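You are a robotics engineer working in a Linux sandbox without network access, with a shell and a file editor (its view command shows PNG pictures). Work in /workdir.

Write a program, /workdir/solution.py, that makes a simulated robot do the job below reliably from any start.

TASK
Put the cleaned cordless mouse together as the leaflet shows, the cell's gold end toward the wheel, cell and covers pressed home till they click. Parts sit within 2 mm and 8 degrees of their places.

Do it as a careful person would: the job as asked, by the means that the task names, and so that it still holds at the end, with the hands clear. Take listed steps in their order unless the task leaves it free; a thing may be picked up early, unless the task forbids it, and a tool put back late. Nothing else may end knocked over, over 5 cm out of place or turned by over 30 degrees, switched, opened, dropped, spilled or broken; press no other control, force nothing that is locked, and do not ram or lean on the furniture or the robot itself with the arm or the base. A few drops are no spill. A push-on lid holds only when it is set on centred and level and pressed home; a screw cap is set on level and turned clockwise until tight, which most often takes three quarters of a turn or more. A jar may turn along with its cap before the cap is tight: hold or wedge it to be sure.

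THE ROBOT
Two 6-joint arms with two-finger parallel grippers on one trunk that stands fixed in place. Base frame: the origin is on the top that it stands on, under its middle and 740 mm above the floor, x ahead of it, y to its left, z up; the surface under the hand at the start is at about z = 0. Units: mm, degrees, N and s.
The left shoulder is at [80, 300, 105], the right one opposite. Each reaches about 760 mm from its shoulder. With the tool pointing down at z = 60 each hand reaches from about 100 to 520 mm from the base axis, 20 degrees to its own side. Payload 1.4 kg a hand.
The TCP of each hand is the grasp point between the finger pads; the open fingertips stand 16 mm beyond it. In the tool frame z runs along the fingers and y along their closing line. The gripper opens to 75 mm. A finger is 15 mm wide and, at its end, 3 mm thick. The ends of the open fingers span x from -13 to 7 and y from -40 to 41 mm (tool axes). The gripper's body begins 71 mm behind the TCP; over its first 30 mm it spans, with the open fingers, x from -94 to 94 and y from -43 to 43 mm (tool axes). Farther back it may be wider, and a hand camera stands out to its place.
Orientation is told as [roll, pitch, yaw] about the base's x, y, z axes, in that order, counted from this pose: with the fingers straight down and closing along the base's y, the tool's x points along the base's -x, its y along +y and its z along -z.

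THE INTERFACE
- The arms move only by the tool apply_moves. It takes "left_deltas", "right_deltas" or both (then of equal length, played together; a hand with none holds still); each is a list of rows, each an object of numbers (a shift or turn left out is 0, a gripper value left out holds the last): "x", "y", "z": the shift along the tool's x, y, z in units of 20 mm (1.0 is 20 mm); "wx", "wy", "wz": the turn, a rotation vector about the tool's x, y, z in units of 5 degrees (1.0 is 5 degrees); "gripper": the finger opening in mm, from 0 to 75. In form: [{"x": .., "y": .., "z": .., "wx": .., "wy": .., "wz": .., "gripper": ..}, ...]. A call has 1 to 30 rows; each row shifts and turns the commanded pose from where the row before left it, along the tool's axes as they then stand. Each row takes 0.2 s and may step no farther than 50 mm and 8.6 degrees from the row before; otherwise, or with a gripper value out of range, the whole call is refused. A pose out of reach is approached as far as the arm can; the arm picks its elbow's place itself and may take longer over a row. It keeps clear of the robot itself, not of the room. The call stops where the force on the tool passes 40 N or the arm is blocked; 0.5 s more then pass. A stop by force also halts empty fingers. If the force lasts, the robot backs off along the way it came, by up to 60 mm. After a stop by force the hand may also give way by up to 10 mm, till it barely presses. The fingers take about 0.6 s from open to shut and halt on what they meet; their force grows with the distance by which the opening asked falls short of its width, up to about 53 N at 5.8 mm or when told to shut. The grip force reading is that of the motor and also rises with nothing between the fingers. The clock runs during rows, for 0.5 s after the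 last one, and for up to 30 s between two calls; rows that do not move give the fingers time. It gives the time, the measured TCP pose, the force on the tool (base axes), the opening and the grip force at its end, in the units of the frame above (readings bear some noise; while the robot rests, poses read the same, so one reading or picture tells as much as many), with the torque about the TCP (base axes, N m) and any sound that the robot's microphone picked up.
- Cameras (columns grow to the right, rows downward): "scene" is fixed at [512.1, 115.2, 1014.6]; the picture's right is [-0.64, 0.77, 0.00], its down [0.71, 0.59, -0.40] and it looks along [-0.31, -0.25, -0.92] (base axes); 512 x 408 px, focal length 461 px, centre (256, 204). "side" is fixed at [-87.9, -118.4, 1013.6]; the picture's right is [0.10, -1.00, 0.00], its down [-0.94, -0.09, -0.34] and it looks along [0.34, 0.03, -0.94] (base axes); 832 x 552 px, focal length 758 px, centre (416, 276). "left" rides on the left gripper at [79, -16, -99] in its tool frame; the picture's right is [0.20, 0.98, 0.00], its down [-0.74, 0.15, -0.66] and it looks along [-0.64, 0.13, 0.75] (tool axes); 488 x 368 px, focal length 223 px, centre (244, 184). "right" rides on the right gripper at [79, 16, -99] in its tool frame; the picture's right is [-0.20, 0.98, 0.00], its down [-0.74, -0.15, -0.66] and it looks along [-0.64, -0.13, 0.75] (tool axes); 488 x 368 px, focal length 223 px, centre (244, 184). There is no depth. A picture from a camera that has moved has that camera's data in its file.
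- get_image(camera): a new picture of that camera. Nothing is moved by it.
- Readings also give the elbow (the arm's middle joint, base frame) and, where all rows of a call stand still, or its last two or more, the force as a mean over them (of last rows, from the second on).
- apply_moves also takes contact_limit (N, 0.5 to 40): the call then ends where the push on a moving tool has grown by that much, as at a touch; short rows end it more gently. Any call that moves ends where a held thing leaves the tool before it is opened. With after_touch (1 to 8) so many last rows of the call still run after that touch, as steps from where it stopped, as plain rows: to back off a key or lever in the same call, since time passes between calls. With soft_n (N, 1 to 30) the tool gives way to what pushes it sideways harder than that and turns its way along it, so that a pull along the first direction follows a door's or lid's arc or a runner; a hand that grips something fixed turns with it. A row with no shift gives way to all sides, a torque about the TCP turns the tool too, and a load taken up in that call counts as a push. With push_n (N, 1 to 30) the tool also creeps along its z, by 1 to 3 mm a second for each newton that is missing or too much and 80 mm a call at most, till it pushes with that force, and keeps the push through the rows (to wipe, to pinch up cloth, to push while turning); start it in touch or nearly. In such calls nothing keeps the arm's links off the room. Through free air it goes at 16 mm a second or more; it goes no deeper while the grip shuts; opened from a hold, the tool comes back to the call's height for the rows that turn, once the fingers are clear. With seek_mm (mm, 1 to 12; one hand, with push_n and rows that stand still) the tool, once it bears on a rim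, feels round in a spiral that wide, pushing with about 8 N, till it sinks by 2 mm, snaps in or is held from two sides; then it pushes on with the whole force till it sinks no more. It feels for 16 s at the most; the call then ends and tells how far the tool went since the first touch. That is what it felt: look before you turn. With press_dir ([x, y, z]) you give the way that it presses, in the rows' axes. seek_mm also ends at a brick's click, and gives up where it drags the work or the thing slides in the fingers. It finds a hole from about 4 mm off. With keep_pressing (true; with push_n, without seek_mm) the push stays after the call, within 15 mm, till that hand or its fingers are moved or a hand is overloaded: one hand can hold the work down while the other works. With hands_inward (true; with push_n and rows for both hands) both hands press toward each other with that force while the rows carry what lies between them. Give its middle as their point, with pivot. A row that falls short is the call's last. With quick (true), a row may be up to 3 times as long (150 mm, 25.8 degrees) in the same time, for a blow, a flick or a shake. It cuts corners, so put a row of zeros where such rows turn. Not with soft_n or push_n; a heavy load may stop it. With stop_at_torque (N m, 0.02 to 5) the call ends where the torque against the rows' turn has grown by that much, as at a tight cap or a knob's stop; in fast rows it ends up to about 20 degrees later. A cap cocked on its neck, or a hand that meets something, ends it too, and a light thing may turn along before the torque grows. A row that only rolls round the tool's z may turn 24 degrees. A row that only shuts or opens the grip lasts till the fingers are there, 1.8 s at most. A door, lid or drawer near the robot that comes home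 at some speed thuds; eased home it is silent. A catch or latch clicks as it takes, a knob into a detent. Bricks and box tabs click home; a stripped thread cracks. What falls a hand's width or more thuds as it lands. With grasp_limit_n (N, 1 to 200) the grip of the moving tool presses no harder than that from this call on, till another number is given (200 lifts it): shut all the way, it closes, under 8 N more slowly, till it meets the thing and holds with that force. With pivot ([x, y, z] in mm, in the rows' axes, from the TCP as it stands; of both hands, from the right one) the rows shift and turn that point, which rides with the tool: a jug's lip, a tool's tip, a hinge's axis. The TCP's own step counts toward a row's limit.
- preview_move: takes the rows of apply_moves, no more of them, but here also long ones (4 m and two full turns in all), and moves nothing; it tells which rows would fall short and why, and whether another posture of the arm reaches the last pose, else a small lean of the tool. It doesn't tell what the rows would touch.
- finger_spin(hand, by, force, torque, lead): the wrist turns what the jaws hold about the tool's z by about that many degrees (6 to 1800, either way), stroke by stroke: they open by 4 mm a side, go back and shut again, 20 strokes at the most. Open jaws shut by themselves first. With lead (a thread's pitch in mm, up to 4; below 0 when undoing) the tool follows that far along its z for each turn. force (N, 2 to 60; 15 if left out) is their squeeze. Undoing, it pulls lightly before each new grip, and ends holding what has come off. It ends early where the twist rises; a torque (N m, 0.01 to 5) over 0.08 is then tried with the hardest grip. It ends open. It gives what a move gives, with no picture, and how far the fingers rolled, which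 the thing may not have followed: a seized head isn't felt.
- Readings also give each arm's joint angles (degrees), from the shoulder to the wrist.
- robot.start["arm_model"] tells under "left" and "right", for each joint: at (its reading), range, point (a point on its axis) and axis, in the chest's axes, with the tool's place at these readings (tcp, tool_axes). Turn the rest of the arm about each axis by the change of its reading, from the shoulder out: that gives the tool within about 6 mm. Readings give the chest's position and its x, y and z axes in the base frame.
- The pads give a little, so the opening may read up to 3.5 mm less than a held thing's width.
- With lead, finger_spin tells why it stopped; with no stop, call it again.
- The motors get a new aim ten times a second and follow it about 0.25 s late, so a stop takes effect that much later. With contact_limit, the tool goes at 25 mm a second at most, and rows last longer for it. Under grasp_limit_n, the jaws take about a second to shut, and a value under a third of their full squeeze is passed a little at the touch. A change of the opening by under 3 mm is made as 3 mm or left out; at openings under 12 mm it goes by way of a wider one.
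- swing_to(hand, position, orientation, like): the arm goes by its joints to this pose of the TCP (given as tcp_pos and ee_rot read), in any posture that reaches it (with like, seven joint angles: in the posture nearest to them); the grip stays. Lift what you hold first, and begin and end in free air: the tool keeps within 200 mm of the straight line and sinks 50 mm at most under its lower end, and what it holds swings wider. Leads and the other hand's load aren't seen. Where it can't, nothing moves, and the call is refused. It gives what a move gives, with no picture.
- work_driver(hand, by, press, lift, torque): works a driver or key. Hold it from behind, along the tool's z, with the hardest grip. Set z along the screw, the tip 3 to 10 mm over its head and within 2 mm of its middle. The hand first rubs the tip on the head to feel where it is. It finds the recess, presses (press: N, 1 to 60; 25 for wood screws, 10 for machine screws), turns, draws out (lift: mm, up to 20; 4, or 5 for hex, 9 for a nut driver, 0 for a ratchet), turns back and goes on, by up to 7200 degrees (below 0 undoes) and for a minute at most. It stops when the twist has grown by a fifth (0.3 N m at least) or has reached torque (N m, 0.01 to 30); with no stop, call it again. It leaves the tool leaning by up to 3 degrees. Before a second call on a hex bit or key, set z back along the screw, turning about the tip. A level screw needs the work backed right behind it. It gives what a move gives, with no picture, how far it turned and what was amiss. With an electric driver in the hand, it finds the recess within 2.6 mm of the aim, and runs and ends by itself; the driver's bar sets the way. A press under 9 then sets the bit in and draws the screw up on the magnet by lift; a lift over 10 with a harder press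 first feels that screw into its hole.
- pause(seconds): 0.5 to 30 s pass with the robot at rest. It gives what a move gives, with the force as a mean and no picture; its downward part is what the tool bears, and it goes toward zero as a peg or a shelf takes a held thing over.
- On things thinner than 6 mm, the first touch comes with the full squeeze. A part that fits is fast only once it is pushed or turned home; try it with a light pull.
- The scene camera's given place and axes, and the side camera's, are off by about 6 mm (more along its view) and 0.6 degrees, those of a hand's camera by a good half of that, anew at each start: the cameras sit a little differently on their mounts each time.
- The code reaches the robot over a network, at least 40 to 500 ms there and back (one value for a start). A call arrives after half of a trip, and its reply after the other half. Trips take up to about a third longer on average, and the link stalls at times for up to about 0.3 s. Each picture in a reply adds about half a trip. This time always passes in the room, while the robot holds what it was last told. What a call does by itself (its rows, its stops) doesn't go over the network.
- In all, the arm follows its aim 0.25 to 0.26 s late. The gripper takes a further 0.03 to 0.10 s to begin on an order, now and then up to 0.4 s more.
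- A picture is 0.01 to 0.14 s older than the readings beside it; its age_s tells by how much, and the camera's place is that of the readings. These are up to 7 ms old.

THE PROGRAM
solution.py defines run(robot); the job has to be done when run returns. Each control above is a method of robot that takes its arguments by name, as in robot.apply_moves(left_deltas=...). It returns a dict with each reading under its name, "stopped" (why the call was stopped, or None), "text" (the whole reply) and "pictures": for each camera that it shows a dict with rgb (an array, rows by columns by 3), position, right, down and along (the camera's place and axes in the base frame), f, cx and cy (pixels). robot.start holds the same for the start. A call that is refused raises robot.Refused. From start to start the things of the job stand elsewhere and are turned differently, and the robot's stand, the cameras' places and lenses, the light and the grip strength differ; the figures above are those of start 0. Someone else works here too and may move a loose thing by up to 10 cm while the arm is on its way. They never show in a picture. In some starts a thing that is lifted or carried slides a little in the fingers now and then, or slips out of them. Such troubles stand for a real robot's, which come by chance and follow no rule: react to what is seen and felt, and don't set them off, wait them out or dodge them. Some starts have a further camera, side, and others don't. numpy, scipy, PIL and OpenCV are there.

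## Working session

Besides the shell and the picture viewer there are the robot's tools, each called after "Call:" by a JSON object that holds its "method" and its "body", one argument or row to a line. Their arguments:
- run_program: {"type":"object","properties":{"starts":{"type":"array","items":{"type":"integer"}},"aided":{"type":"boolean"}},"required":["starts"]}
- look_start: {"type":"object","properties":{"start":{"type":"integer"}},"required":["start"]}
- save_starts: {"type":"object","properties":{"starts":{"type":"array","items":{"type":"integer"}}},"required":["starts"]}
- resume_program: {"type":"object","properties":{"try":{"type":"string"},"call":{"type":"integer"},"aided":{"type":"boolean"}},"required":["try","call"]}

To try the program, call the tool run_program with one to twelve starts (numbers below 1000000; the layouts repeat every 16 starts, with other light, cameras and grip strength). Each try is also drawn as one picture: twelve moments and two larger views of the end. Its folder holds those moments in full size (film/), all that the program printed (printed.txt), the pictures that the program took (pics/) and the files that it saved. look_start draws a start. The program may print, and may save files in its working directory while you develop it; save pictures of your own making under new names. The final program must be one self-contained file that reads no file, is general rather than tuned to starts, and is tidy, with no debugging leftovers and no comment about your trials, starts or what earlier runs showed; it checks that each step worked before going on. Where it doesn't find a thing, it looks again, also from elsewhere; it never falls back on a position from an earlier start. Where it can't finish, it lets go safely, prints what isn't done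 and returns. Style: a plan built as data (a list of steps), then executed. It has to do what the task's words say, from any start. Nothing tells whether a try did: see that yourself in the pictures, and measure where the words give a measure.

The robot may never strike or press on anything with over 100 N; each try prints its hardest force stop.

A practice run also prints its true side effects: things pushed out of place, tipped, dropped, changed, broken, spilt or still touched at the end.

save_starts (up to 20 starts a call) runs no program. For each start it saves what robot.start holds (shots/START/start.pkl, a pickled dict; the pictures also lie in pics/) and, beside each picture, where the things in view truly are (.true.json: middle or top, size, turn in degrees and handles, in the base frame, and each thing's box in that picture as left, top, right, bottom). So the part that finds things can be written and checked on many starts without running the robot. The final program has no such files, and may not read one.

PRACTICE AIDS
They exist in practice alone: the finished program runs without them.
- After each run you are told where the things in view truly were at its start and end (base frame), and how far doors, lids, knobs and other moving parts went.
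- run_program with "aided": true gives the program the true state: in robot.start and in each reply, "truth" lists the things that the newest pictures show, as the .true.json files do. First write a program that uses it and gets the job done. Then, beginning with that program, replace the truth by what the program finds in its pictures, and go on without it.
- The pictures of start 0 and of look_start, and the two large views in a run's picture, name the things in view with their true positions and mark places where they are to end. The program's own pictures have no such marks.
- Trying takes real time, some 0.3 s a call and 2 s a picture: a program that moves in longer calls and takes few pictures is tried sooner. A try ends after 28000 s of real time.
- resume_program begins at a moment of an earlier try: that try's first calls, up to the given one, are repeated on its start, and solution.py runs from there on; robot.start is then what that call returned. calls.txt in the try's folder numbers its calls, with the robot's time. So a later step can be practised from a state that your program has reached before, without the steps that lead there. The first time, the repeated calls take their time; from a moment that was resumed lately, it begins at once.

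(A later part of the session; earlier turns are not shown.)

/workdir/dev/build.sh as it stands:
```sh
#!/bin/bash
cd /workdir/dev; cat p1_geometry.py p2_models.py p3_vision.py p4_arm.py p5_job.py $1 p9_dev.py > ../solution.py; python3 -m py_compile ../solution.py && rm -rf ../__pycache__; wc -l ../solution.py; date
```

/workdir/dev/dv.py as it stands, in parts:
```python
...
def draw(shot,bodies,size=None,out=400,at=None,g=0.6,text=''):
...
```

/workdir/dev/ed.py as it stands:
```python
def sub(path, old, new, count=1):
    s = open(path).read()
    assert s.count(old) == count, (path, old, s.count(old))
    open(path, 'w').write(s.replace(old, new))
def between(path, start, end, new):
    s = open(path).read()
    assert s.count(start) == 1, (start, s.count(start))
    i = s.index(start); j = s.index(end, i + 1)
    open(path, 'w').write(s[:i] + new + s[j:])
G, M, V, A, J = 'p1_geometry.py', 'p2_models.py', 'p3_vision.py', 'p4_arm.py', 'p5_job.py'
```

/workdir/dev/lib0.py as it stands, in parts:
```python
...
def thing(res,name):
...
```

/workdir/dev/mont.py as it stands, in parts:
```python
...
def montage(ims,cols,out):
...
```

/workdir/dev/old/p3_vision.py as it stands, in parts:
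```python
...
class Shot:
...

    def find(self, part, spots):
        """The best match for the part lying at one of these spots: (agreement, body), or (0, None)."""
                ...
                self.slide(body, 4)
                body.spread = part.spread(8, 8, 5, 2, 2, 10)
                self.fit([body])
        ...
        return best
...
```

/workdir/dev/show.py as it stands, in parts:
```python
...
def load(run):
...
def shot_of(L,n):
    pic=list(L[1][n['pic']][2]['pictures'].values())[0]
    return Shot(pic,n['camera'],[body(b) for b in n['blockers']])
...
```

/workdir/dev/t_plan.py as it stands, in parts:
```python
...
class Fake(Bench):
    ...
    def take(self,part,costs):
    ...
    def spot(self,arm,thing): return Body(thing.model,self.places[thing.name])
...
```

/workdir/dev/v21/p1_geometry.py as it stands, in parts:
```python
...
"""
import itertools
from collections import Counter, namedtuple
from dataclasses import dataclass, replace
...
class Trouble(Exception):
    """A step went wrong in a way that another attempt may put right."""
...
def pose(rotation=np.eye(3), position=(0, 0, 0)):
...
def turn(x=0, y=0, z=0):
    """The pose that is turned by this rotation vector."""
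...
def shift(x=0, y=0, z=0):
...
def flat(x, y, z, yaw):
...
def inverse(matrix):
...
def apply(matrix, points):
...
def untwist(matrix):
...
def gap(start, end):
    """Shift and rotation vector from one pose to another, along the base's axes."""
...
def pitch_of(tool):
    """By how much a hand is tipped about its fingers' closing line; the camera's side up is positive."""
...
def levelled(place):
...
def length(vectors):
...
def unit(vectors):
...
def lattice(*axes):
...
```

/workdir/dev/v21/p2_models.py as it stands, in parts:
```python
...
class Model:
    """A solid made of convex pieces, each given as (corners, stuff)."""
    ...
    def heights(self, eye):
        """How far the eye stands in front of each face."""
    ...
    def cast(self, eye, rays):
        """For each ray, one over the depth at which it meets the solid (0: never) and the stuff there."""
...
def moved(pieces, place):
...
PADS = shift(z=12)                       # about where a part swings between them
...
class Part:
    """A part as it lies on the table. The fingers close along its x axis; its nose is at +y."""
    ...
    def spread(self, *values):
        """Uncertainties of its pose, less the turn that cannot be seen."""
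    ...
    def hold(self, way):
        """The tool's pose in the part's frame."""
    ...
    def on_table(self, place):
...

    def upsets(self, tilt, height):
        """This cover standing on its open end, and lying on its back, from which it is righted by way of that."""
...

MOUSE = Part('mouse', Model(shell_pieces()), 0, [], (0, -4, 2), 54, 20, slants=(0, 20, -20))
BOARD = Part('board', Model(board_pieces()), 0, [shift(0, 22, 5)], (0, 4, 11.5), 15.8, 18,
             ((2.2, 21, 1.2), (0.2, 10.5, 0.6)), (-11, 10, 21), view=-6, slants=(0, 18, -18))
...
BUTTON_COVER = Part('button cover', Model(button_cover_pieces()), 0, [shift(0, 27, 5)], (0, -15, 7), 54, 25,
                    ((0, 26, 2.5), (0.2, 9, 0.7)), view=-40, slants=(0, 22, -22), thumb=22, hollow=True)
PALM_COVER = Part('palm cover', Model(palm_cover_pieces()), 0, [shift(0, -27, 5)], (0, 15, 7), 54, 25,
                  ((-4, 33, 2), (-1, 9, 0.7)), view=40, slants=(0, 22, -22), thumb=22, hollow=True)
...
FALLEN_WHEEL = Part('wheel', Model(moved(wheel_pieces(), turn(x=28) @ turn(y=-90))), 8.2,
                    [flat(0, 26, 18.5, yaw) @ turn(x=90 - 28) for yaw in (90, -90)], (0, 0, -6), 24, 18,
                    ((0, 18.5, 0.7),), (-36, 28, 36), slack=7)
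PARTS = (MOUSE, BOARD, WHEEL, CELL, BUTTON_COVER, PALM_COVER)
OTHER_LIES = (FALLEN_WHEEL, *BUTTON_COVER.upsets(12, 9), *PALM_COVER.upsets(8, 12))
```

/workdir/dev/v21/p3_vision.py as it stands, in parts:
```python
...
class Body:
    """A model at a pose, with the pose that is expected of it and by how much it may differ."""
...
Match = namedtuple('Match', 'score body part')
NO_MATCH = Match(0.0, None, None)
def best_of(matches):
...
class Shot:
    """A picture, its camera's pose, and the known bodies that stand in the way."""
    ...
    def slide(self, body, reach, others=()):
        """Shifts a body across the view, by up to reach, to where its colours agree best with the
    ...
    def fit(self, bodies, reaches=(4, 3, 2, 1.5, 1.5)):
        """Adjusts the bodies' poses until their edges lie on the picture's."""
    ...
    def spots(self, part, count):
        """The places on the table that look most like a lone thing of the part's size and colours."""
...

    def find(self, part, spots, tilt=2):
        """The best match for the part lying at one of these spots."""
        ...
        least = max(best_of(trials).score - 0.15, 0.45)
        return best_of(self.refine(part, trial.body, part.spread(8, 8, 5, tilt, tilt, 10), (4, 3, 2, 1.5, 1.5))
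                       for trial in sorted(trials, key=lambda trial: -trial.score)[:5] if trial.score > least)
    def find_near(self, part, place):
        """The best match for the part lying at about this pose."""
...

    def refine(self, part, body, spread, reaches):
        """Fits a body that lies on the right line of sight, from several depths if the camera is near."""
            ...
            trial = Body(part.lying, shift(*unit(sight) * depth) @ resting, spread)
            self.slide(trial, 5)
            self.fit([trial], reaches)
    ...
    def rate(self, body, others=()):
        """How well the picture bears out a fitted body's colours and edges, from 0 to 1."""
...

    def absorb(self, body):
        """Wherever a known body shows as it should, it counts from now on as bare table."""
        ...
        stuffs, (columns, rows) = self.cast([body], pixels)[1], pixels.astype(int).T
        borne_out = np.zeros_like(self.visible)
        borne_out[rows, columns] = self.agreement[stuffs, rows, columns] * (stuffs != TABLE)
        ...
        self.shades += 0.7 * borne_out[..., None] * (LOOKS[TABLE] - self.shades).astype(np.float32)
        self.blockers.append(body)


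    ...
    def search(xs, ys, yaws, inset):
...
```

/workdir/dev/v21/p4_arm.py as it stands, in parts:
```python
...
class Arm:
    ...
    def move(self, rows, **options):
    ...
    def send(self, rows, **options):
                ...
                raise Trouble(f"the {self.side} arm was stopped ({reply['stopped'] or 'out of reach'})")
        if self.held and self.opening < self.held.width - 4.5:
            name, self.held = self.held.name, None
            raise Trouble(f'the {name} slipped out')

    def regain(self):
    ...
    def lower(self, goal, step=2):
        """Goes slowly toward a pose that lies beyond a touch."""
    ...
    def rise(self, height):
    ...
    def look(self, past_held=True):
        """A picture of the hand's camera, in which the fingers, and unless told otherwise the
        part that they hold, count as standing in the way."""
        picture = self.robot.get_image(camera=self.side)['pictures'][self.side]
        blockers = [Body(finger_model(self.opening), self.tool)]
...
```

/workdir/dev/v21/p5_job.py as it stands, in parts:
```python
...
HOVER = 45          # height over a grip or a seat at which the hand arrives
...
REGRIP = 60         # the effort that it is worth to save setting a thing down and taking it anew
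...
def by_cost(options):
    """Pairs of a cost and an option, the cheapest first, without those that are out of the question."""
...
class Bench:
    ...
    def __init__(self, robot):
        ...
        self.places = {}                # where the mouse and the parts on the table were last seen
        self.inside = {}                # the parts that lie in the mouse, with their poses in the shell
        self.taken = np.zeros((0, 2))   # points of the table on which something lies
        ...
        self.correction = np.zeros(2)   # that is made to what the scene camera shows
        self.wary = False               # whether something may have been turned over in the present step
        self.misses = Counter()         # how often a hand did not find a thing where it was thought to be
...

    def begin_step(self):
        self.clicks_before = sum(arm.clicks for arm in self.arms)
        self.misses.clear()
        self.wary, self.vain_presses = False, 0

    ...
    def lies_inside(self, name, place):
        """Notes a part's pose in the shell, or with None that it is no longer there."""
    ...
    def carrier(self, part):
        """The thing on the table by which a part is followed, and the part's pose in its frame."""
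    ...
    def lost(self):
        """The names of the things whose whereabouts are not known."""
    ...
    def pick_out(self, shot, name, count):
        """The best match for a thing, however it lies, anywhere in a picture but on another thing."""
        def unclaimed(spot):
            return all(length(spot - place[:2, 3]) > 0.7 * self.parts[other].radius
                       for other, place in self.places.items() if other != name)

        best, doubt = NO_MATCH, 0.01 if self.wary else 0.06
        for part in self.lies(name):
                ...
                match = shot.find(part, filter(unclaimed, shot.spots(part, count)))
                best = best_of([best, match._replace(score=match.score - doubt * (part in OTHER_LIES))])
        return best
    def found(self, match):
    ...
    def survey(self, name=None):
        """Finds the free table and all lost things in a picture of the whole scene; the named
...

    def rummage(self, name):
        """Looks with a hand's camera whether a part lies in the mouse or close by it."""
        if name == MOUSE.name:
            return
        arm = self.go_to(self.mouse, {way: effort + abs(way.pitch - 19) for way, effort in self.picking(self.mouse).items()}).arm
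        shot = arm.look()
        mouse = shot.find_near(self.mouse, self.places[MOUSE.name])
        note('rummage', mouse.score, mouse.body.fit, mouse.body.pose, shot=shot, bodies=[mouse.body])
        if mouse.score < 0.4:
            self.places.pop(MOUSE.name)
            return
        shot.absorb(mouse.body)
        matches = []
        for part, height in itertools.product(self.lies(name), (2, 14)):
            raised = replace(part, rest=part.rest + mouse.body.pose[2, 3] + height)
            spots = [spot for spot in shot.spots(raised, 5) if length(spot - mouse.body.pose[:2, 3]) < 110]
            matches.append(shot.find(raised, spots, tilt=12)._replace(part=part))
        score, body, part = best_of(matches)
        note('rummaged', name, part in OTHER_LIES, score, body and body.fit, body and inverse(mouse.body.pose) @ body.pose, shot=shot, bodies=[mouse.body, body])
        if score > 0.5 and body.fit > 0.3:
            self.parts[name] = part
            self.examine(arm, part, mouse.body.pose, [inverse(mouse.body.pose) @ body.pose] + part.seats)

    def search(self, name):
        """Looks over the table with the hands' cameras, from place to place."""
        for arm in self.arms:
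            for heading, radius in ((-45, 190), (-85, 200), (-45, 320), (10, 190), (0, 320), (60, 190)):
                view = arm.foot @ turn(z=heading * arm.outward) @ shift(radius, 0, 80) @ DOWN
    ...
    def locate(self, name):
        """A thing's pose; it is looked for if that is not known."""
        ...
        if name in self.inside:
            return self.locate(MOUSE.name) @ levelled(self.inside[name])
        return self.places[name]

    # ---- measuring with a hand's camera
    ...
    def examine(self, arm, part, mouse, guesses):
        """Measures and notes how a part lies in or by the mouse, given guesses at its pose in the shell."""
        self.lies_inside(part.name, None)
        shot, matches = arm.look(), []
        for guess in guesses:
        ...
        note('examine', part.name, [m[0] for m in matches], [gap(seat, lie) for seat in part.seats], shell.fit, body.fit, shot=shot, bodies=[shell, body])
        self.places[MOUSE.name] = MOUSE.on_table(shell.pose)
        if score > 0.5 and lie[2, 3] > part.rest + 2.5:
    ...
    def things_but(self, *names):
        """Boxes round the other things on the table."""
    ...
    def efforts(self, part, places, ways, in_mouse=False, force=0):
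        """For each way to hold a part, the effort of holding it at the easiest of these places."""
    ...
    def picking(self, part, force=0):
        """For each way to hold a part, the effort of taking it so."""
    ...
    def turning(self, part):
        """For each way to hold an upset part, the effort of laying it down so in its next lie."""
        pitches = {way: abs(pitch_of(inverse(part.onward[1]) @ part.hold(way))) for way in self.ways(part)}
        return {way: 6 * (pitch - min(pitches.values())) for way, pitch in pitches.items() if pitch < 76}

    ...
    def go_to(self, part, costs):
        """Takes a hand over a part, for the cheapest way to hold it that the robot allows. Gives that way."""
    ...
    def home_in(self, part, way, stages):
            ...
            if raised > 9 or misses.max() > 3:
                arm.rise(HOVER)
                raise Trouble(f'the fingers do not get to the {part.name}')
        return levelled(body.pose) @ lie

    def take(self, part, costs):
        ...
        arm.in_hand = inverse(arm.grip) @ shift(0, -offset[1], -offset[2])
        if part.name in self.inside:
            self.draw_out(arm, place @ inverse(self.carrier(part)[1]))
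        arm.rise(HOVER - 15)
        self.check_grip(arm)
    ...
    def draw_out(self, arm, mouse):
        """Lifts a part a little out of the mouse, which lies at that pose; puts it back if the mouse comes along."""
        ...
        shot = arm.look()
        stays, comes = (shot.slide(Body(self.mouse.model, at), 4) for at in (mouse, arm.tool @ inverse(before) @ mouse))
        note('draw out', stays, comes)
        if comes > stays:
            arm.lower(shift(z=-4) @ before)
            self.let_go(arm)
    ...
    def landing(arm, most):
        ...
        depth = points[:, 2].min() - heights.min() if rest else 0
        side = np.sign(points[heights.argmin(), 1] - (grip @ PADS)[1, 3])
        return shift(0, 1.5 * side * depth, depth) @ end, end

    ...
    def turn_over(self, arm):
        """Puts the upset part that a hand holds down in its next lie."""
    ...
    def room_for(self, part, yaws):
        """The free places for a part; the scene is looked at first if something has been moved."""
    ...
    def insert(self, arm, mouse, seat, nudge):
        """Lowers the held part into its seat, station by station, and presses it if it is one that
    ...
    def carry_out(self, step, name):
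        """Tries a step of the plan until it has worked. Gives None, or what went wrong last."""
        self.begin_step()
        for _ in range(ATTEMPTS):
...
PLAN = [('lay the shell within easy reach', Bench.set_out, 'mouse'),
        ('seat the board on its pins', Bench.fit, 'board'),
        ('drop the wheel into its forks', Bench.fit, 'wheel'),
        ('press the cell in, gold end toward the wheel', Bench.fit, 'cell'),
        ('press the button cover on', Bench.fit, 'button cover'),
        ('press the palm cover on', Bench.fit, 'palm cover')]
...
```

```bash
cd /workdir/dev; export OMP_NUM_THREADS=1; cat > /tmp/e.py <<'E'
import sys; sys.path.insert(0,'.')
from ed import *
between(M, "    def upsets(self, tilt, height):", "MOUSE = Part(", '''    def upsets(self, width, *steps):
        """The lies of this part when it is tipped further and further over, each given as a rotation and
        the point of the part to take it by. Each is righted by way of the one before."""
        lies, onward, before = [], self, np.eye(4)
        for rotation, grip in steps:
            lie = rotation @ shift(z=-self.top / 2)
            lie = shift(z=-apply(lie, self.model.points)[:, 2].min()) @ lie
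            onward = replace(self, model=Model(moved(self.model.pieces, lie)), seats=[], slants=(0,), hollow=False,
                             grip=apply(lie, grip), width=width, onward=(onward, lie @ inverse(before)))
            lies, before = lies + [onward], lie
        return lies


''')
sub(M, "OTHER_LIES = (FALLEN_WHEEL, *BUTTON_COVER.upsets(12, 9), *PALM_COVER.upsets(8, 12))",
'''OTHER_LIES = (FALLEN_WHEEL,
              *BUTTON_COVER.upsets(54, (turn(x=90), (0, -17, 13)), (turn(x=192), (0, -13, 11))),
              *PALM_COVER.upsets(54, (turn(x=-90), (0, 17, 13)), (turn(x=-188), (0, 13, 11))),
              *BOARD.upsets(30, (turn(x=135), (0, -1, 3)), (turn(x=180), (0, 3, 6))),
              *BOARD.upsets(30, (turn(x=-112), (0, 3, 3))),
              *(BOARD.upsets(30, (turn(x=tilt) @ turn(z=side), (-side / 45, 0, 1.5)))[0]
                for tilt in (94, 127) for side in (90, -90)))''')

between(V, "    def absorb(self, body):", "        borne_out = np.zeros_like", '''    def patch(self, body):
        """The pixels of the box round a body, and their rows and columns."""
        corners = self.pixels(apply(inverse(self.camera) @ body.pose, body.model.points))
        low, high = np.clip([corners.min(0), corners.max(0) + 2], (0, 0), self.rgb.shape[1::-1]).astype(int)
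        pixels = lattice(range(low[0], high[0]), range(low[1], high[1])).reshape(-1, 2)
        return pixels, *pixels.astype(int).T[::-1]

    def shows(self, body, others):
        """Whether the picture agrees better with the body being there than with its being away."""
        pixels, rows, columns = self.patch(body)
        there, away = (self.agreement[self.cast(scene + self.blockers, pixels)[1], rows, columns].sum()
                       for scene in (others + [body], others))
        return there > away

    def find_with(self, mouse, part, guess, doubt):
        """Fits the mouse together with a part that has about the guessed pose in the shell.
        Gives the part's match, and the mouse's body."""
        shell = Body(mouse.model, mouse.pose, np.array([3, 3, 3, 1.5, 1.5, 2]))
        self.slide(shell, 8, [Body(part.model, shell.pose @ guess)])
        body = Body(part.model, shell.pose @ guess, part.spread(*np.multiply(doubt, (1.5, 1.5, 1.5, 4, 4, 4))))
        self.fit([shell, body], (4, 3) * doubt + (2, 1.5, 1.5))
        return Match(self.rate(body, [shell]) * self.shows(body, [shell]), body, part), shell

    def suspects(self, part, mouse):
        """Poses in the shell's frame at which a part may lie, in or by the mouse and at any slant."""
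        guesses, height = [], part.rest + 8
        for y in (-36, 0, 36):
            bodies = [Body(part.model, mouse.pose @ flat(0, y, height, yaw) @ turn(*tilt))
                      for yaw in range(0, 360, 20) for tilt in ((0, 0), (24, 0), (-24, 0), (0, 24), (0, -24))]
            for body in sorted(bodies, key=lambda body: -self.slide(body, 42))[:3]:
                self.drop(body, mouse.pose[2, 3] + height)
                self.slide(body, 4)
                guesses.append(inverse(mouse.pose) @ body.pose)
        return guesses

    def absorb(self, body):
        """Wherever a known body shows as it should, it counts from now on as bare table."""
        pixels, rows, columns = self.patch(body)
        stuffs = self.cast([body], pixels)[1]
''')
sub(V, "        self.blockers.append(body)\n", "")
between(V, "    def refine(self, part, body, spread, reaches):", "            self.slide(trial, 5)", '''    def drop(self, body, height):
        """Shifts a body along the line of sight to a height. Gives that line's direction."""
        sight = unit(body.pose[:3, 3] - self.camera[:3, 3])
        body.pose = shift(*sight * (height - body.pose[2, 3]) / sight[2]) @ body.pose
        return sight

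    def refine(self, part, body, spread, reaches):
        """Fits a body that lies on the right line of sight, from several depths if the camera is near."""
        sight, best = self.drop(body, part.rest), NO_MATCH
        for depth in (0, -11, 11, -22) if length(body.pose[:3, 3] - self.camera[:3, 3]) < 400 else (0,):
            trial = Body(part.lying, shift(*sight * depth) @ body.pose, spread)
''')
sub(V, "def find(self, part, spots, tilt=2):", "def find(self, part, spots):")
sub(V, "part.spread(8, 8, 5, tilt, tilt, 10)", "part.spread(8, 8, 5, 2, 2, 10)")

sub(J, "        self.inside = {}                #", "        self.former = {}                # where things were when they were last gone for\n        self.inside = {}                #")
sub(J, "        self.wary = False               #", "        self.subject = None             # the name of the thing that the present step is about\n        self.wary = False               #")
sub(J, "    def begin_step(self):\n", "    def begin_step(self, name):\n")
sub(J, "self.wary, self.vain_presses = False, 0", "self.subject, self.wary, self.vain_presses = name, False, 0")
sub(J, "self.begin_step()", "self.begin_step(name)")
between(J, "        def unclaimed(spot):", "        best, doubt = NO_MATCH", '''        def unclaimed(spot):
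            return all(thing.model.heights(apply(inverse(thing.pose), (*spot, 3))).max() > 0 for thing in self.things_but(name))

''')
sub(J, '''                best = best_of([best, match._replace(score=match.score - doubt * (part in OTHER_LIES))])''',
'''                if match.body and unclaimed(match.body.pose[:2, 3]):
                    best = best_of([best, match._replace(score=match.score - doubt * (part in OTHER_LIES))])''')
between(J, "    def rummage(self, name):", "    def search(self, name):", '''    def rummage(self, name):
        """Looks with a hand's camera, from either end, whether the present part lies in the mouse or close by it."""
        for side in (1, -1):
            if self.subject == MOUSE.name or MOUSE.name not in self.former or name not in self.lost():
                return
            self.places.setdefault(MOUSE.name, self.former[MOUSE.name])
            views = {way: effort + abs(way.pitch - 19) + 40 * (way.side != side)
                     for way, effort in self.picking(self.mouse).items()}
            arm = self.go_to(self.mouse, views).arm
            self.lies_inside(self.subject, None)
            shot, rest = arm.look(), arm.look()
            mouse = shot.find_near(self.mouse, self.places.pop(MOUSE.name))
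            note('rummage', mouse.score, mouse.body.fit, mouse.body.pose, shot=shot, bodies=[mouse.body])
            rest.absorb(mouse.body)
            (score, body, part), shell = max((shot.find_with(mouse.body, part, guess, 3) for part in self.lies(self.subject)
                                              for guess in part.seats + rest.suspects(part, mouse.body)),
                                             key=lambda pair: pair[0].score - 0.03 * (pair[0].part in OTHER_LIES))
            note('rummaged', self.subject, part in OTHER_LIES, score, body.fit, shell.fit, untwist(inverse(shell.pose) @ body.pose), shot=shot, bodies=[shell, body])
            if score > 0.62 and shell.fit > 0.35:
                self.parts[part.name] = part
                self.examine(arm, part, shell.pose, [inverse(shell.pose) @ body.pose] + part.seats)
            elif mouse.score > 0.58:
                self.found(mouse)
            else:
                self.survey()

''')
sub(J, '''            return self.locate(MOUSE.name) @ levelled(self.inside[name])
        return self.places[name]''', '''            return self.locate(MOUSE.name) @ levelled(self.inside[name])
        self.former[name] = self.places[name]
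        return self.places[name]''')
between(J, "        shot, matches = arm.look(), []", "        self.places[MOUSE.name] = MOUSE.on_table(shell.pose)", '''        shot = arm.look()
        pairs = [shot.find_with(Body(self.mouse.model, levelled(mouse)), part, guess, 1) for guess in guesses]
        (score, body, _), shell = max(pairs, key=lambda pair: pair[0].score)
        lie = inverse(shell.pose) @ body.pose
        note('examine', part.name, [m[0].score for m in pairs], [gap(seat, lie) for seat in part.seats], shell.fit, body.fit, shot=shot, bodies=[shell, body])
''')
sub(J, '''        return {way: 6 * (pitch - min(pitches.values())) for way, pitch in pitches.items() if pitch < 76}''',
'''        least = max(min(pitches.values()), 30)
        return {way: 6 * max(0, pitch - least) for way, pitch in pitches.items() if pitch < least + 16}''')
sub(J, '''        side = np.sign(points[heights.argmin(), 1] - (grip @ PADS)[1, 3])
        return shift(0, 1.5 * side * depth, depth) @ end, end''', '''        along = np.cross(grip[:3, 1], (0, 0, 1))
        along *= np.sign(along @ (points[heights.argmin()] - (grip @ PADS)[:3, 3]))
        return shift(*depth * (1.5 * along + (0, 0, 1))) @ end, end''')
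sub(J, '''            arm.rise(HOVER)
            raise Trouble(f'the grip on the {part.name} failed')''', '''            arm.rise(HOVER)
            if part.name in self.inside:
                self.lies_inside(part.name, None)
            raise Trouble(f'the grip on the {part.name} failed')''')
sub(J, '''        if part.name in self.inside:
            self.draw_out(''', '''        if part.name in self.inside:
            arm.in_hand = arm.in_hand @ inverse(self.carrier(part)[1]) @ self.squared(part)
            self.draw_out(''')
sub(J, "            arm.in_hand = arm.in_hand @ inverse(self.carrier(part)[1]) @ self.squared(part)\n",
 "            tipped = untwist(inverse(self.carrier(part)[1]) @ self.inside[part.name])[3]\n            arm.in_hand = arm.in_hand @ turn(x=tipped * (part.spin != 0))\n")
between(J, "        stays, comes = (shot.slide(", "            arm.lower(shift(z=-4) @ before)", '''        body = Body(self.mouse.model, shift(z=7) @ mouse, np.array([4, 4, 8, 3, 3, 3]))
        shot.slide(body, 12)
        shot.fit([body])
        stays, comes = (length(gap(at, body.pose)[:3]) for at in (mouse, arm.tool @ inverse(before) @ mouse))
        note('draw out', stays, comes, body.fit, shot=shot, bodies=[body])
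        if comes < 0.7 * stays:
''')
E
python3 /tmp/e.py && python3 - <<'E'
from dv import *
for p in OTHER_LIES: print(p.name, np.round(p.grip,1), round(p.top,1), p.width, p.model.points.min(0), p.model.points.max(0))
E
```

```text
wheel [ 0  0 -6] 8.2 24 [-12.   -11.53  -8.21] [12.   11.53  8.21]
button cover [0.  1.6 9.9] 54.0 54 [-27.   -14.64   0.  ] [27.   14.64 54.  ]
button cover [ 0.  12.  15.1] 28.7 54 [-27.   -29.55   0.  ] [27.   29.36 28.75]
palm cover [ 0.  -1.5  9.9] 54.0 54 [-27.   -14.55   0.  ] [27.   14.55 54.  ]
palm cover [  0.  -12.4  19.1] 31.9 54 [-27.   -28.66   0.  ] [27.   28.86 31.9 ]
board [0.  4.2 9.6] 23.1 30 [-15.   -12.37   0.  ] [15.   16.26 23.05]
board [ 0. -3. 10.] 16.0 30 [-15. -15.   0.] [15. 15. 16.]
board [ 0.  -5.8 10.9] 28.7 30 [-15.   -13.04  -0.  ] [15.    7.98 28.71]
board [-0.   6.6 13. ] 30.0 30 [-15.    -8.53   0.  ] [15.    9.03 30.03]
board [ 0.   6.6 13. ] 30.0 30 [-15.    -8.53   0.  ] [15.    9.03 30.03]
board [-0.   6.4 13.4] 27.9 30 [-15.   -11.14   0.  ] [15.   15.42 27.92]
board [ 0.   6.4 13.4] 27.9 30 [-15.   -11.14   0.  ] [15.   15.42 27.92]
```

```bash
cd /workdir/dev; export OMP_NUM_THREADS=1; python3 - <<'E'
from ed import *
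sub(J, "            shot, rest = arm.look(), arm.look()\n", "            shot = arm.look()\n")
sub(J, "            rest.absorb(mouse.body)\n", "            rest = copy.deepcopy(shot)\n            rest.absorb(mouse.body)\n")
sub(G, "import itertools\n", "import copy\nimport itertools\n")
E
cat > x_flipb.py <<'E'
RNG = np.random.default_rng()
BL = [p for p in OTHER_LIES if p.name == 'board']
ORDER = list(RNG.permutation([0, 1, 2, 3 + RNG.integers(2), 5, 6]))
def flip(B, name):
    B.locate(name)
    if B.parts[name] is not BOARD: return
    k = ORDER[0]; target = BL[k]
    total = target.onward[1] @ (BL[0].onward[1] if k == 1 else np.eye(4))
    src, src_lie = BOARD, np.eye(4)
    if k > 2:
        src = BOARD.upsets(30, (turn(z=(90, -90)[(k - 3) % 2]), (0, 0, 0.5)))[0]; src_lie = src.onward[1]
        B.parts[name] = src; B.places[name] = B.places[name] @ inverse(src_lie)
    L = src_lie @ inverse(total)
    lies = B.lies; B.lies = lambda n: [src] if n == name else lies(n)
    try:
      for _ in range(3):
        way = B.take(src, {w: e + 4 * abs(pitch_of(inverse(L) @ src.hold(w))) for w, e in B.picking(src).items() if not w.slant})
        if way:
            way.arm.held = replace(src, onward=(target, L)); B.turn_over(way.arm); break
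    finally: del B.lies
    ORDER.pop(0)
    note('DEV flipped', name, k)
def right(B, name):
    if not B.wary: B.wary = True; B.places.pop(name, None)
    for _ in range(8):
        B.locate(name); part = B.parts[name]
        note('DEV lie', BL.index(part) if part in BL else 'upright')
        if not part.onward:
            arm = B.go_to(part, B.picking(part)).arm
            if B.spot(arm, part): return
            continue
        placing, picking = B.turning(part), B.picking(part); best = min(placing, key=placing.get)
        costs = {way: picking[way] + placing[way] for way in placing}
        if min(costs.values()) > placing[best] + 120:
            B.move(part, by_cost((cost + 2 * min(B.efforts(part, [place], [best])[best], REGRIP), place) for cost, place in B.room_for(part, range(0, 360, 30))[:240])); continue
        way = B.take(part, costs)
        if way: B.turn_over(way.arm)
    raise Trouble('not righted')
PLAN[:] = [('', flip, 'board'), ('', right, 'board')] * 3
ATTEMPTS = 3
E
./build.sh x_flipb.py; python3 t_plan.py '[0,3,7]' | cut -c1-300
```

```text
1958 ../solution.py
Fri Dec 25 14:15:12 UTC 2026
0 mou:l-1/0/0=0 DOWN<170 120 135> (inf/6) boa:r-1/19/-18=36 DOWN<170 20 -90> (11/6) boa:l-1/10/0=11 (31/0) whe:r-1/0/0=31 (39/0) cel:l-1/0/0=39 (60/0) but:r+1/0/0=60 (21/5) pal:r+1/-10/0=21 23s
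3 mou:l-1/0/0=0 DOWN<270 0 -120> (5/0) boa:r-1/10/0=5 (3/0) whe:r+1/10/0=3 (44/0) cel:r+1/10/0=44 (0/0) but:r-1/0/0=0 (0/0) pal:r+1/0/0=0 21s
7 mou:r+1/0/0=0 DOWN<250 -100 120> (28/6) boa:l-1/10/0=28 (6/0) whe:r+1/10/0=6 (18/8) cel:r+1/10/0=18 (31/11) but:l-1/0/0=31 (11/0) pal:r+1/0/0=11 14s
```

Call:
{"method": "run_program", "body": {
  "starts": [3,20,22,25]
}}

```text
start 3: the program ran to its end; ended at 509 s after 141 calls; force stops 0; side effects: none; picture: runs/022_start3/film.png
truly, at the start (base frame, mm): mouse bottom shell middle [278.0, 72.0, 10.0], turned -178.0 degrees; mouse board middle [208.0, -94.0, 8.0], turned 15.0 degrees; mouse wheel middle [166.0, 41.0, 12.0], turned 65.0 degrees; penlight cell middle [383.0, 21.0, 7.0], turned -104.0 degrees; button cover middle [357.0, -104.0, 14.0], turned -161.0 degrees; palm cover middle [285.0, -233.0, 15.0], turned 48.0 degrees; wheel holder middle [318.0, 205.0, 5.0], turned -90.0 degrees; cell rest middle [268.0, 280.0, 3.0], turned -90.0 degrees; leaflet middle [596.0, 17.0, 133.0], turned -96.0 degrees; scorched cell middle [279.0, 685.0, 13.0], turned -90.0 degrees; spare cell rest middle [278.0, 685.0, 3.0], turned -90.0 degrees
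truly, at the end (base frame, mm): mouse bottom shell middle [278.0, 72.0, 10.0], turned -178.0 degrees; mouse board middle [329.0, 412.0, 8.0], turned -165.0 degrees; mouse wheel middle [166.0, 41.0, 12.0], turned 65.0 degrees; penlight cell middle [383.0, 21.0, 7.0], turned -104.0 degrees; button cover middle [357.0, -104.0, 14.0], turned -161.0 degrees; palm cover middle [285.0, -233.0, 15.0], turned 48.0 degrees; scorched cell middle [279.0, 685.0, 13.0], turned -90.0 degrees; spare cell rest middle [278.0, 685.0, 3.0], turned -90.0 degrees; cell rest middle [268.0, 280.0, 3.0], turned -90.0 degrees; wheel holder middle [318.0, 205.0, 5.0], turned -90.0 degrees; pack cover middle [278.0, 900.0, 20.0], turned -90.0 degrees; battery pack shell middle [278.0, 900.0, 16.0], turned -90.0 degrees

start 20: the program ran to its end; ended at 237 s after 56 calls; force stops 0; side effects: none; picture: runs/022_start20/film.png
truly, at the start (base frame, mm): mouse bottom shell middle [232.0, -50.0, 10.0], turned 178.0 degrees; mouse board middle [167.0, 295.0, 8.0], turned 85.0 degrees; mouse wheel middle [191.0, 83.0, 12.0], turned 69.0 degrees; penlight cell middle [321.0, 42.0, 7.0], turned -95.0 degrees; button cover middle [332.0, -63.0, 14.0], turned 149.0 degrees; palm cover middle [280.0, -232.0, 15.0], turned -111.0 degrees; wheel holder middle [318.0, 205.0, 5.0], turned -90.0 degrees; cell rest middle [268.0, 280.0, 3.0], turned -90.0 degrees; leaflet middle [550.0, -4.0, 133.0], turned -98.0 degrees
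truly, at the end (base frame, mm): mouse bottom shell middle [232.0, -50.0, 10.0], turned 178.0 degrees; mouse board middle [167.0, 295.0, 8.0], turned 85.0 degrees; mouse wheel middle [191.0, 83.0, 12.0], turned 69.0 degrees; penlight cell middle [321.0, 42.0, 7.0], turned -95.0 degrees; button cover middle [332.0, -63.0, 14.0], turned 149.0 degrees; palm cover middle [280.0, -232.0, 15.0], turned -111.0 degrees; cell rest middle [268.0, 280.0, 3.0], turned -90.0 degrees; wheel holder middle [318.0, 205.0, 5.0], turned -90.0 degrees

start 22: the program ran to its end; ended at 430 s after 94 calls; force stops 0; side effects: mo board is still touched; picture: runs/022_start22/film.png
truly, at the start (base frame, mm): mouse bottom shell middle [370.0, 165.0, 10.0], turned 8.0 degrees; mouse board middle [123.0, 96.0, 8.0], turned -6.0 degrees; mouse wheel middle [272.0, -113.0, 12.0], turned -92.0 degrees; penlight cell middle [289.0, 78.0, 7.0], turned -71.0 degrees; button cover middle [131.0, -97.0, 14.0], turned 95.0 degrees; palm cover middle [290.0, -215.0, 15.0], turned -53.0 degrees; wheel holder middle [268.0, 155.0, 5.0], turned -90.0 degrees; cell rest middle [218.0, 230.0, 3.0], turned -90.0 degrees; leaflet middle [539.0, -46.0, 133.0], turned -87.0 degrees
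truly, at the end (base frame, mm): mouse bottom shell middle [370.0, 165.0, 10.0], turned 8.0 degrees; mouse board middle [71.0, -525.0, 100.0], turned -174.0 degrees; mouse wheel middle [272.0, -113.0, 12.0], turned -92.0 degrees; penlight cell middle [289.0, 78.0, 7.0], turned -71.0 degrees; button cover middle [131.0, -97.0, 14.0], turned 95.0 degrees; palm cover middle [290.0, -215.0, 15.0], turned -53.0 degrees; scorched cell middle [229.0, 635.0, 13.0], turned -90.0 degrees; spare cell rest middle [228.0, 635.0, 3.0], turned -90.0 degrees; cell rest middle [218.0, 230.0, 3.0], turned -90.0 degrees; pack cover middle [228.0, 850.0, 20.0], turned -90.0 degrees; battery pack shell middle [228.0, 850.0, 16.0], turned -90.0 degrees; wheel holder middle [268.0, 155.0, 5.0], turned -90.0 degrees
Gave up: no hand reaches the board. Not done: ; ; ; ;

start 25: the program ran to its end; ended at 1015 s after 161 calls; force stops 0; side effects: none; picture: runs/022_start25/film.png
truly, at the start (base frame, mm): mouse bottom shell middle [161.0, -16.0, 10.0], turned -100.0 degrees; mouse board middle [341.0, 29.0, 8.0], turned -15.0 degrees; mouse wheel middle [255.0, 158.0, 12.0], turned 88.0 degrees; penlight cell middle [346.0, 290.0, 7.0], turned 20.0 degrees; button cover middle [359.0, 118.0, 14.0], turned -3.0 degrees; palm cover middle [207.0, -126.0, 15.0], turned -36.0 degrees; wheel holder middle [318.0, 205.0, 5.0], turned -90.0 degrees; cell rest middle [268.0, 280.0, 3.0], turned -90.0 degrees; leaflet middle [586.0, 52.0, 133.0], turned -79.0 degrees; scorched cell middle [279.0, 685.0, 13.0], turned -90.0 degrees; spare cell rest middle [278.0, 685.0, 3.0], turned -90.0 degrees
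truly, at the end (base frame, mm): mouse bottom shell middle [161.0, -16.0, 10.0], turned -100.0 degrees; mouse board middle [62.0, -514.0, 8.0], turned -176.0 degrees; mouse wheel middle [255.0, 158.0, 12.0], turned 88.0 degrees; penlight cell middle [346.0, 290.0, 7.0], turned 20.0 degrees; button cover middle [359.0, 118.0, 14.0], turned -3.0 degrees; palm cover middle [207.0, -126.0, 15.0], turned -36.0 degrees; scorched cell middle [279.0, 685.0, 13.0], turned -90.0 degrees; spare cell rest middle [278.0, 685.0, 3.0], turned -90.0 degrees; cell rest middle [268.0, 280.0, 3.0], turned -90.0 degrees; wheel holder middle [318.0, 205.0, 5.0], turned -90.0 degrees
Gave up: no hand reaches the board. Not done: ; ; ; ;
```

```bash
cd /workdir/dev; ./flow.sh '022*' 60; head -30 ../runs/022_start20/notes.txt | cut -c1-150
```

```text
== 022_start20
5 !! no hand reaches the board|6 DEV lie upright|10 board L 1 34 0 51|11 see16 82 <164 300 4 83>|15 board L -1 40 0 410|16 see16 75 <162 291 3 -6>|24 !! the fingers do not get to the board|27 DEV lie upright|30 board L 1 34 0 49|31 see16 82 <166 297 4 83>|35 board L -1 40 0 424|36 see16 74 <164 291 2 -6>|44 !! the fingers do not get to the board|47 DEV lie upright|53 board L 1 34 0 48|54 see16 83 <166 296 5 83>|
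== 022_start22
9 board R -1 -40 0 615|10 see16 84 <125 89 1 -3>|24 !! the board slipped out|34 search board 0 <258 -262 -0 43>|37 search board 0 <0 28 15 -19>|40 search board 0 <338 -315 1 43>|43 search board 0 <451 153 0 1>|46 search board 0 <446 154 8 -2>|49 search board 0 <93 394 -10 -32>|55 search board 0 <226 -129 2 -136>|58 search board 0 <-9 264 1 -165>|67 search board 0 <256 -237 0 56>|70 search board 0 <-1 22 7 -16>|73 search board 0 <339 -330 -0 13>|76 search board 0 <453 153 0 -0>|79 search board 0 <456 144 -9 -2>|82 search board 0 None|88 search board 0 <224 -123 -8 -125>|91 search board 0 <-7 259 0 151>|91 DEV lie 4|91 !! no hand reaches the board|91 DEV lie 4|91 !! no hand reaches the board|91 DEV lie 4|91 !! no hand reaches the board|
== 022_start25
9 board R -1 -40 0 607|10 see16 87 <342 20 -6 -13>|22 !! the board slipped out|31 search board 0 <260 -223 -0 59>|34 search board 0 <-3 1 -7 -12>|37 search board 0 <330 -283 0 59>|40 search board 0 <291 150 -8 25>|43 search board 0 <400 87 0 -80>|46 search board 0 <98 395 -0 5>|52 search board 0 <366 148 0 148>|61 search board 0 <246 145 -8 147>|64 search board 0 <242 201 7 -173>|67 search board 0 <336 -296 -0 59>|70 search board 0 <292 141 -10 -31>|73 search board 0 <400 90 0 -14>|76 search board 0 <99 394 -0 5>|82 search board 0 <357 144 0 151>|82 DEV lie 4|88 board L 1 27 0 211|89 see30 53 <245 140 -10 3>|91 see30 56 <247 139 -9 1>|99 search board 0 <296 -160 0 4>|102 search board 0 <247 204 8 -83>|105 search board 0 <383 -247 1 90>|108 search board 0 <296 144 -10 -132>|111 search board 0 <400 88 0 -81>|114 search board 0 <99 394 10 -0>|120 search board 0 <365 147 0 149>|120 DEV lie 3|126 board L -1 19 0 188|127 see27 68 <205 72 -0 40>|127 DEV lie 5|134 board R 1 40 0 37|135 see30 54 <330 66 0 -30>|137 see30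 54 <365 65 -10 -30>|144 search board 0 <554 -442 0 30>|147 search board 0 <238 197 15 -173>|150 search board 0 <378 -242 0 103>|150 DEV lie 3|156 board R 1 0 0 10|157 see30 57 <554 -166 2 179>|159 see16 60 <535 -163 -0 -165>|159 DEV lie upright|159 !! no hand reaches the board|159 DEV lie upright|159 !! no hand reaches the board|159 DEV lie upright|159 !! no hand reaches the board|
== 022_start3
9 board L 1 -27 0 433|10 see16 78 <203 -101 5 -76>|27 !! the L arm was stopped (stopped in row 1 (left hand): the held thing left the tool|36 search board 0 <324 -85 0 41>|36 DEV lie 4|42 !! the L arm was stopped (stopped in row 28 (left hand): the held thing left the tool|42 DEV lie 4|47 board R -1 -40 0 69|48 see30 67 <132 99 0 -59>|48 DEV lie 3|55 board L -1 0 0 0|56 see30 62 <387 99 5 162>|56 DEV lie 3|58 board L 1 40 0 22|59 see27 57 <169 45 -8 -151>|61 see27 58 <168 45 -8 -149>|65 DEV lie upright|68 board L -1 0 0 0|69 see16 91 <127 505 2 -111>|72 board L 1 -19 0 484|73 see16 87 <124 505 2 159>|89 !! the L arm was stopped (stopped in row 30 (left hand): the held thing left the tool|96 board L 1 -40 0 410|97 see16 77 <328 414 0 103>|107 !! the grip on the board failed|110 DEV lie upright|114 board L -1 0 0 0|115 see16 88 <328 410 -0 -165>|119 board L 1 -34 0 422|120 see16 86 <328 415 0 106>|130 !! the grip on the board failed|133 DEV lie upright|137 board L -1 0 0 0|138 see16 89 <331 410 -0 -164>|
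0 mount left 0.71 [-0.6 -2.4 0.5]
0 mount right 0.71 [1.1 2.6 -2.5]
5 survey scene mouse 18 0.85 <222.1 -59.4 -0.1 yaw 177.6 tilt 1.5>
5 survey scene board 16 0.79 <159.5 286.0 -0.2 yaw 83.5 tilt 0.7>
5 survey scene wheel 12 0.81 <182.5 74.2 11.9 yaw -112.4 tilt 0.3>
5 survey scene cell 7 0.89 <312.2 32.4 6.5 yaw -96.0 tilt 0.1>
5 survey scene button cover 29 0.88 <323.8 -72.4 -2.4 yaw 148.2 tilt 0.9>
5 survey scene palm cover 29 0.89 <270.7 -242.1 -0.5 yaw -111.8 tilt 0.2>
5 TROUBLE no hand reaches the board
6 survey scene board 16 0.79 <159.5 286.1 -0.3 yaw 83.6 tilt 0.6>
6 DEV lie upright
10 go to board left 1 34 0 51.74
11 spot board 16 0.82 0.90 <164.2 300.0 4.2 yaw 83.9 tilt 2.1>
15 go to board left -1 40 0 410.47
16 spot board 16 0.75 0.88 <162.8 291.7 3.5 yaw -6.4 tilt 1.5>
17 near [-1.2 -5.0 -27.2 0.3 1.1 -0.2]
19 track board 0.69 0.90 [-0.5 -0.9 -0.9 0.2 -0.0 -0.1]
19 near [-0.8 0.1 -0.5 0.7 -0.6 0.0]
19 near [-0.8 0.1 -24.0 0.7 -0.6 0.0]
23 track board 0.66 0.90 [-0.2 0.4 0.0 0.4 -0.4 -0.2]
23 near [-0.7 -0.7 -0.2 0.2 0.6 0.5]
24 TROUBLE the fingers do not get to the board
27 survey scene board 16 0.79 <164.5 295.0 -0.1 yaw 83.2 tilt 0.6>
27 DEV lie upright
30 go to board left 1 34 0 49.09
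31 spot board 16 0.82 0.90 <166.5 297.0 4.7 yaw 83.5 tilt 0.2>
35 go to board left -1 40 0 424.47
36 spot board 16 0.74 0.87 <164.0 291.7 2.2 yaw -6.5 tilt 0.4>
37 near [-2.9 -7.1 -27.8 -0.0 -0.0 0.0]
39 track board 0.68 0.89 [0.1 -0.8 0.7 -0.1 -0.2 -0.2]
```

```bash
cd /workdir/dev; export OMP_NUM_THREADS=1; cat > /tmp/m3.py <<'E'
import sys,os; sys.path.insert(0,'/workdir/dev')
from show import *
ims=[]
for run,calls in [('022_start25',[82,89,120,127,135,157,159]),('022_start3',[48,56,59]),('022_start22',[91])]:
    L=load(run)
    for n in L[2]:
        if n['call'] in calls and 'pic' in n and n['bodies']:
            s=shot_of(L,n); bs=[body(b) for b in n['bodies']]
            ims.append(draw(s,bs,100,300,text=run[9:]+' '+n['text'][:34]))
montage(ims,5,'/workdir/w/a.png')
for d in sorted(glob.glob('/workdir/runs/01[79]*')+glob.glob('/workdir/runs/02[012]*')):
    L=load(os.path.basename(d))
    for i,(nm,kw,r) in enumerate(L[1]):
        if isinstance(r,dict) and 'left the tool' in str(r.get('stopped')):
            side='left' if 'left_deltas' in kw else 'right'
            print(os.path.basename(d),i,[L[1][j][2].get(side+'_grip_width') for j in range(i-2,min(i+5,len(L[1]))) if isinstance(L[1][j][2],dict)])
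E
python3 /tmp/m3.py; grep -h "search board" ../runs/022*/notes.txt | awk '{print $4}' | sort | tail -12 | tr '\n' ' ';  grep -h "survey .* board" ../runs/022_start2[25]/notes.txt | cut -c1-70
```

```text
017_start114 124 [None, 12.9, 0.0, 0.0, 0.0, 0.0, None]
017_start120 494 [None, 52.9, 37.1, 0.0, 0.0, 0.0, None]
017_start123 19 [None, None, 0.0, 0.0, 0.0, 0.0, None]
019_start3 69 [None, None, 12.2, 0.0, 0.0, 0.0, None]
019_start4 23 [None, None, 25.1, 0.4, 0.4, 0.4, None]
019_start4 53 [52.4, 52.1, 34.3, 0.0, 0.0, 0.0, None]
020_start3 169 [None, None, 33.4, 0.0, 0.0, 0.0, None]
020_start3 257 [None, None, 16.7, 0.0, 0.0, 0.0, None]
020_start4 140 [None, None, 28.8, 0.0, 0.0, 0.0, None]
020_start4 185 [None, 52.8, 33.4, 0.0, 0.0, 0.0, None]
021_start103 83 [None, None, 0.0, 0.0, 0.0, 0.0, None]
021_start104 226 [33.0, None, 15.4, 15.4, 15.4, 15.4, 32.3]
021_start99 19 [None, None, 38.0, 11.1, 0.0, 0.0, None]
021_start99 106 [None, None, 0.0, 0.0, 0.0, 0.0, None]
021_start99 211 [None, None, 0.0, 0.0, 0.0, 0.0, None]
022_start3 23 [47.1, None, 11.8, 10.6, 10.6, 10.6, None]
022_start3 38 [10.3, None, 0.0, 0.0, 0.0, 0.0, None]
022_start3 85 [None, None, 12.2, 0.0, 0.0, 0.0, None]
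0.61 0.61 0.61 0.61 0.62 0.62 0.62 0.62 0.64 0.64 0.66 0.67 5 survey scene board 16 0.80 <121.6 107.0 -0.3 yaw -6.2 tilt 0.3>
29 survey scene board 30 0.50 <96.8 210.9 -0.0 yaw 74.1 tilt 0.2>
30 survey side board 30 0.58 <163.1 305.0 0.9 yaw -4.5 tilt 1.1>
62 survey scene board 30 0.51 <96.9 211.0 0.0 yaw 74.4 tilt 0.2>
63 survey side board 27 0.56 <274.0 411.3 0.3 yaw 132.6 tilt 0.9>
5 survey scene board 16 0.80 <351.9 30.9 0.0 yaw -14.8 tilt 0.3>
26 survey scene board 28 0.50 <98.0 210.8 -0.0 yaw -89.4 tilt 0.3>
27 survey side board 30 0.55 <240.9 166.9 -1.1 yaw -2.4 tilt 0.3>
56 survey scene board 30 0.50 <99.1 207.6 -0.2 yaw 76.6 tilt 0.1>
57 survey side board 30 0.55 <241.0 166.9 -1.0 yaw -2.2 tilt 0.3>
94 survey scene board 30 0.49 <99.2 207.0 -0.2 yaw 77.4 tilt 0.1>
95 survey side board 30 0.55 <241.0 166.9 -1.0 yaw -2.2 tilt 0.3>
```

View /workdir/w/a.png

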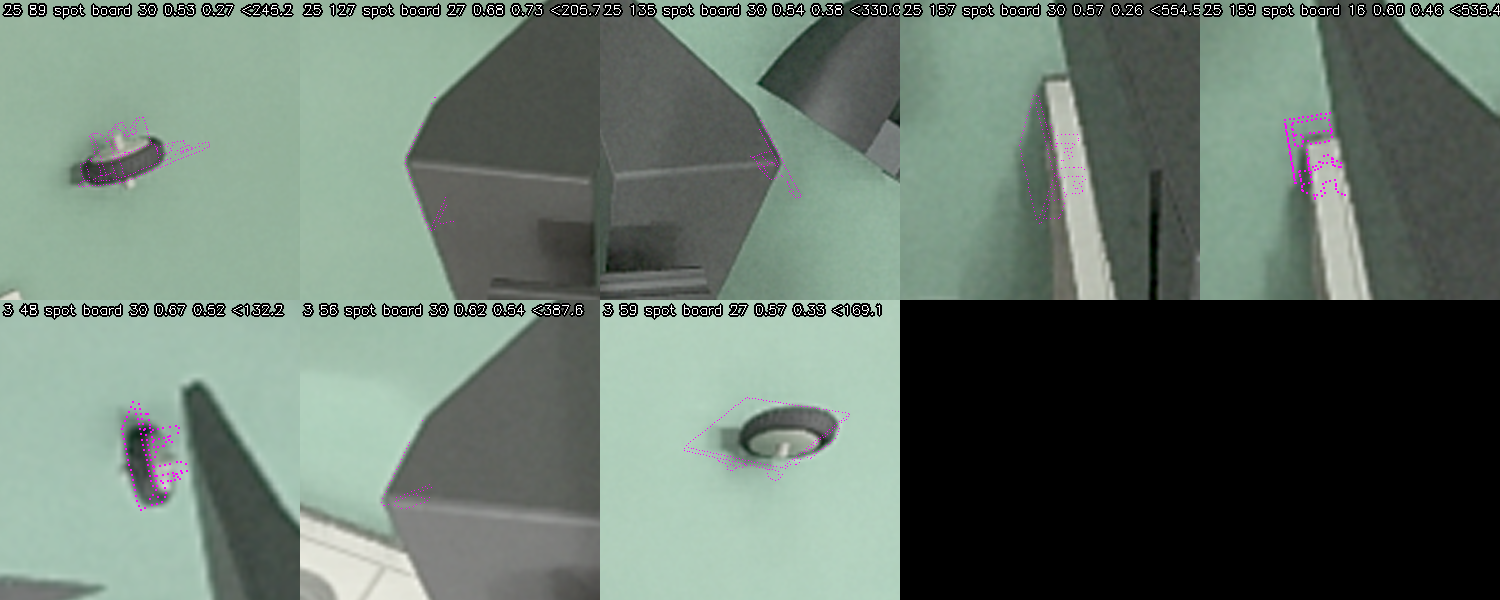

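```bash
cd /workdir/dev; export OMP_NUM_THREADS=1; python3 - <<'E'
from ed import *
between(J, "        def unclaimed(spot):", "        best, doubt = NO_MATCH", '''        def unclaimed(spot):
            return all(thing.model.heights(apply(inverse(thing.pose), (*spot, 3))).max() > 0.55 * part.radius
                       for thing in self.things_but(name) + self.leaflet)

''')
sub(J, "if match.body and unclaimed(match.body.pose[:2, 3]):", "if match.body and unclaimed(match.body.pose[:2, 3]) and shot.in_view(match.body):")
sub(V, "    def shows(self, body, others):", '''    def in_view(self, body):
        pixels, rows, columns = self.patch(body)
        return self.visible[rows, columns].sum() > 0.6 * len(pixels)

    def shows(self, body, others):''')
sub(A, '''        if self.held and self.opening < self.held.width - 4.5:
            name, self.held = self.held.name, None
            raise Trouble(f'the {name} slipped out')
''', '''        self.mind_grip()

    def mind_grip(self):
        """Fingers that have come closer have lost their part, or hold it otherwise."""
        part = self.held
        if part and self.opening < part.width - 4.5:
            self.held = replace(part, width=self.opening) if self.opening > 2.5 else None
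            raise Trouble(f'the {part.name} slipped')
''')
sub(A, '''        if self.held and self.opening < self.held.width - 4.5:
            self.held = None

    def allows''', '''        self.mind_grip()

    def allows''')
E
cat > /tmp/t4.py <<'E'
import sys,os; sys.path.insert(0,'/workdir/dev')
from show import *
L=load('021_start99'); BL=[p for p in OTHER_LIES if p.name=='board']
ims=[]
for i,(nm,kw,r) in enumerate(L[1]):
    if nm=='get_image' and 215<i<265:
        cam=kw['camera']; pic=r['pictures'][cam]; s=Shot(pic)
        X=apply(inverse(s.camera),(286,-195,12)); px=s.pixels(X)
        if X[2]<0 or (px<15).any() or px[0]>s.rgb.shape[1]-15 or px[1]>s.rgb.shape[0]-15: continue
        t=time.time(); ms=[]
        for p in [BOARD]+BL:
            sp=s.spots(p,6); sp=[x for x in sp if length(x-(286,-195))<45]
            ms.append(s.find(p,sp))
        print(i,cam,round(X[2]),np.array([m.score for m in ms]),np.array([m.body.fit if m.body else 0 for m in ms]),round(time.time()-t,1))
        b=best_of(ms)
        if b.body: ims.append(draw(s,[b.body],80,300,text=f'{i} {ms.index(b)} {b.score:.2f}'))
montage(ims,5,'/workdir/w/a.png')
E
python3 /tmp/t4.py
```

```text
218 scene 982 [0.   0.54 0.51 0.62 0.   0.   0.54 0.54] [0.   0.33 0.42 0.54 0.   0.   0.34 0.33] 2.6
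219 side 1419 [0.   0.6  0.54 0.66 0.   0.   0.6  0.58] [0.   0.48 0.32 0.63 0.   0.   0.58 0.51] 3.9
224 right 214 [0. 0. 0. 0. 0. 0. 0. 0.] [0 0 0 0 0 0 0 0] 0.3
231 left 367 [0.   0.59 0.55 0.62 0.   0.   0.57 0.61] [0.   0.42 0.32 0.59 0.   0.   0.54 0.49] 3.0
234 left 415 [0. 0. 0. 0. 0. 0. 0. 0.] [0 0 0 0 0 0 0 0] 0.3
246 right 241 [0. 0. 0. 0. 0. 0. 0. 0.] [0 0 0 0 0 0 0 0] 0.3
255 right 193 [0.   0.   0.   0.   0.45 0.41 0.   0.  ] [0.   0.   0.   0.   0.29 0.08 0.   0.  ] 2.7
```

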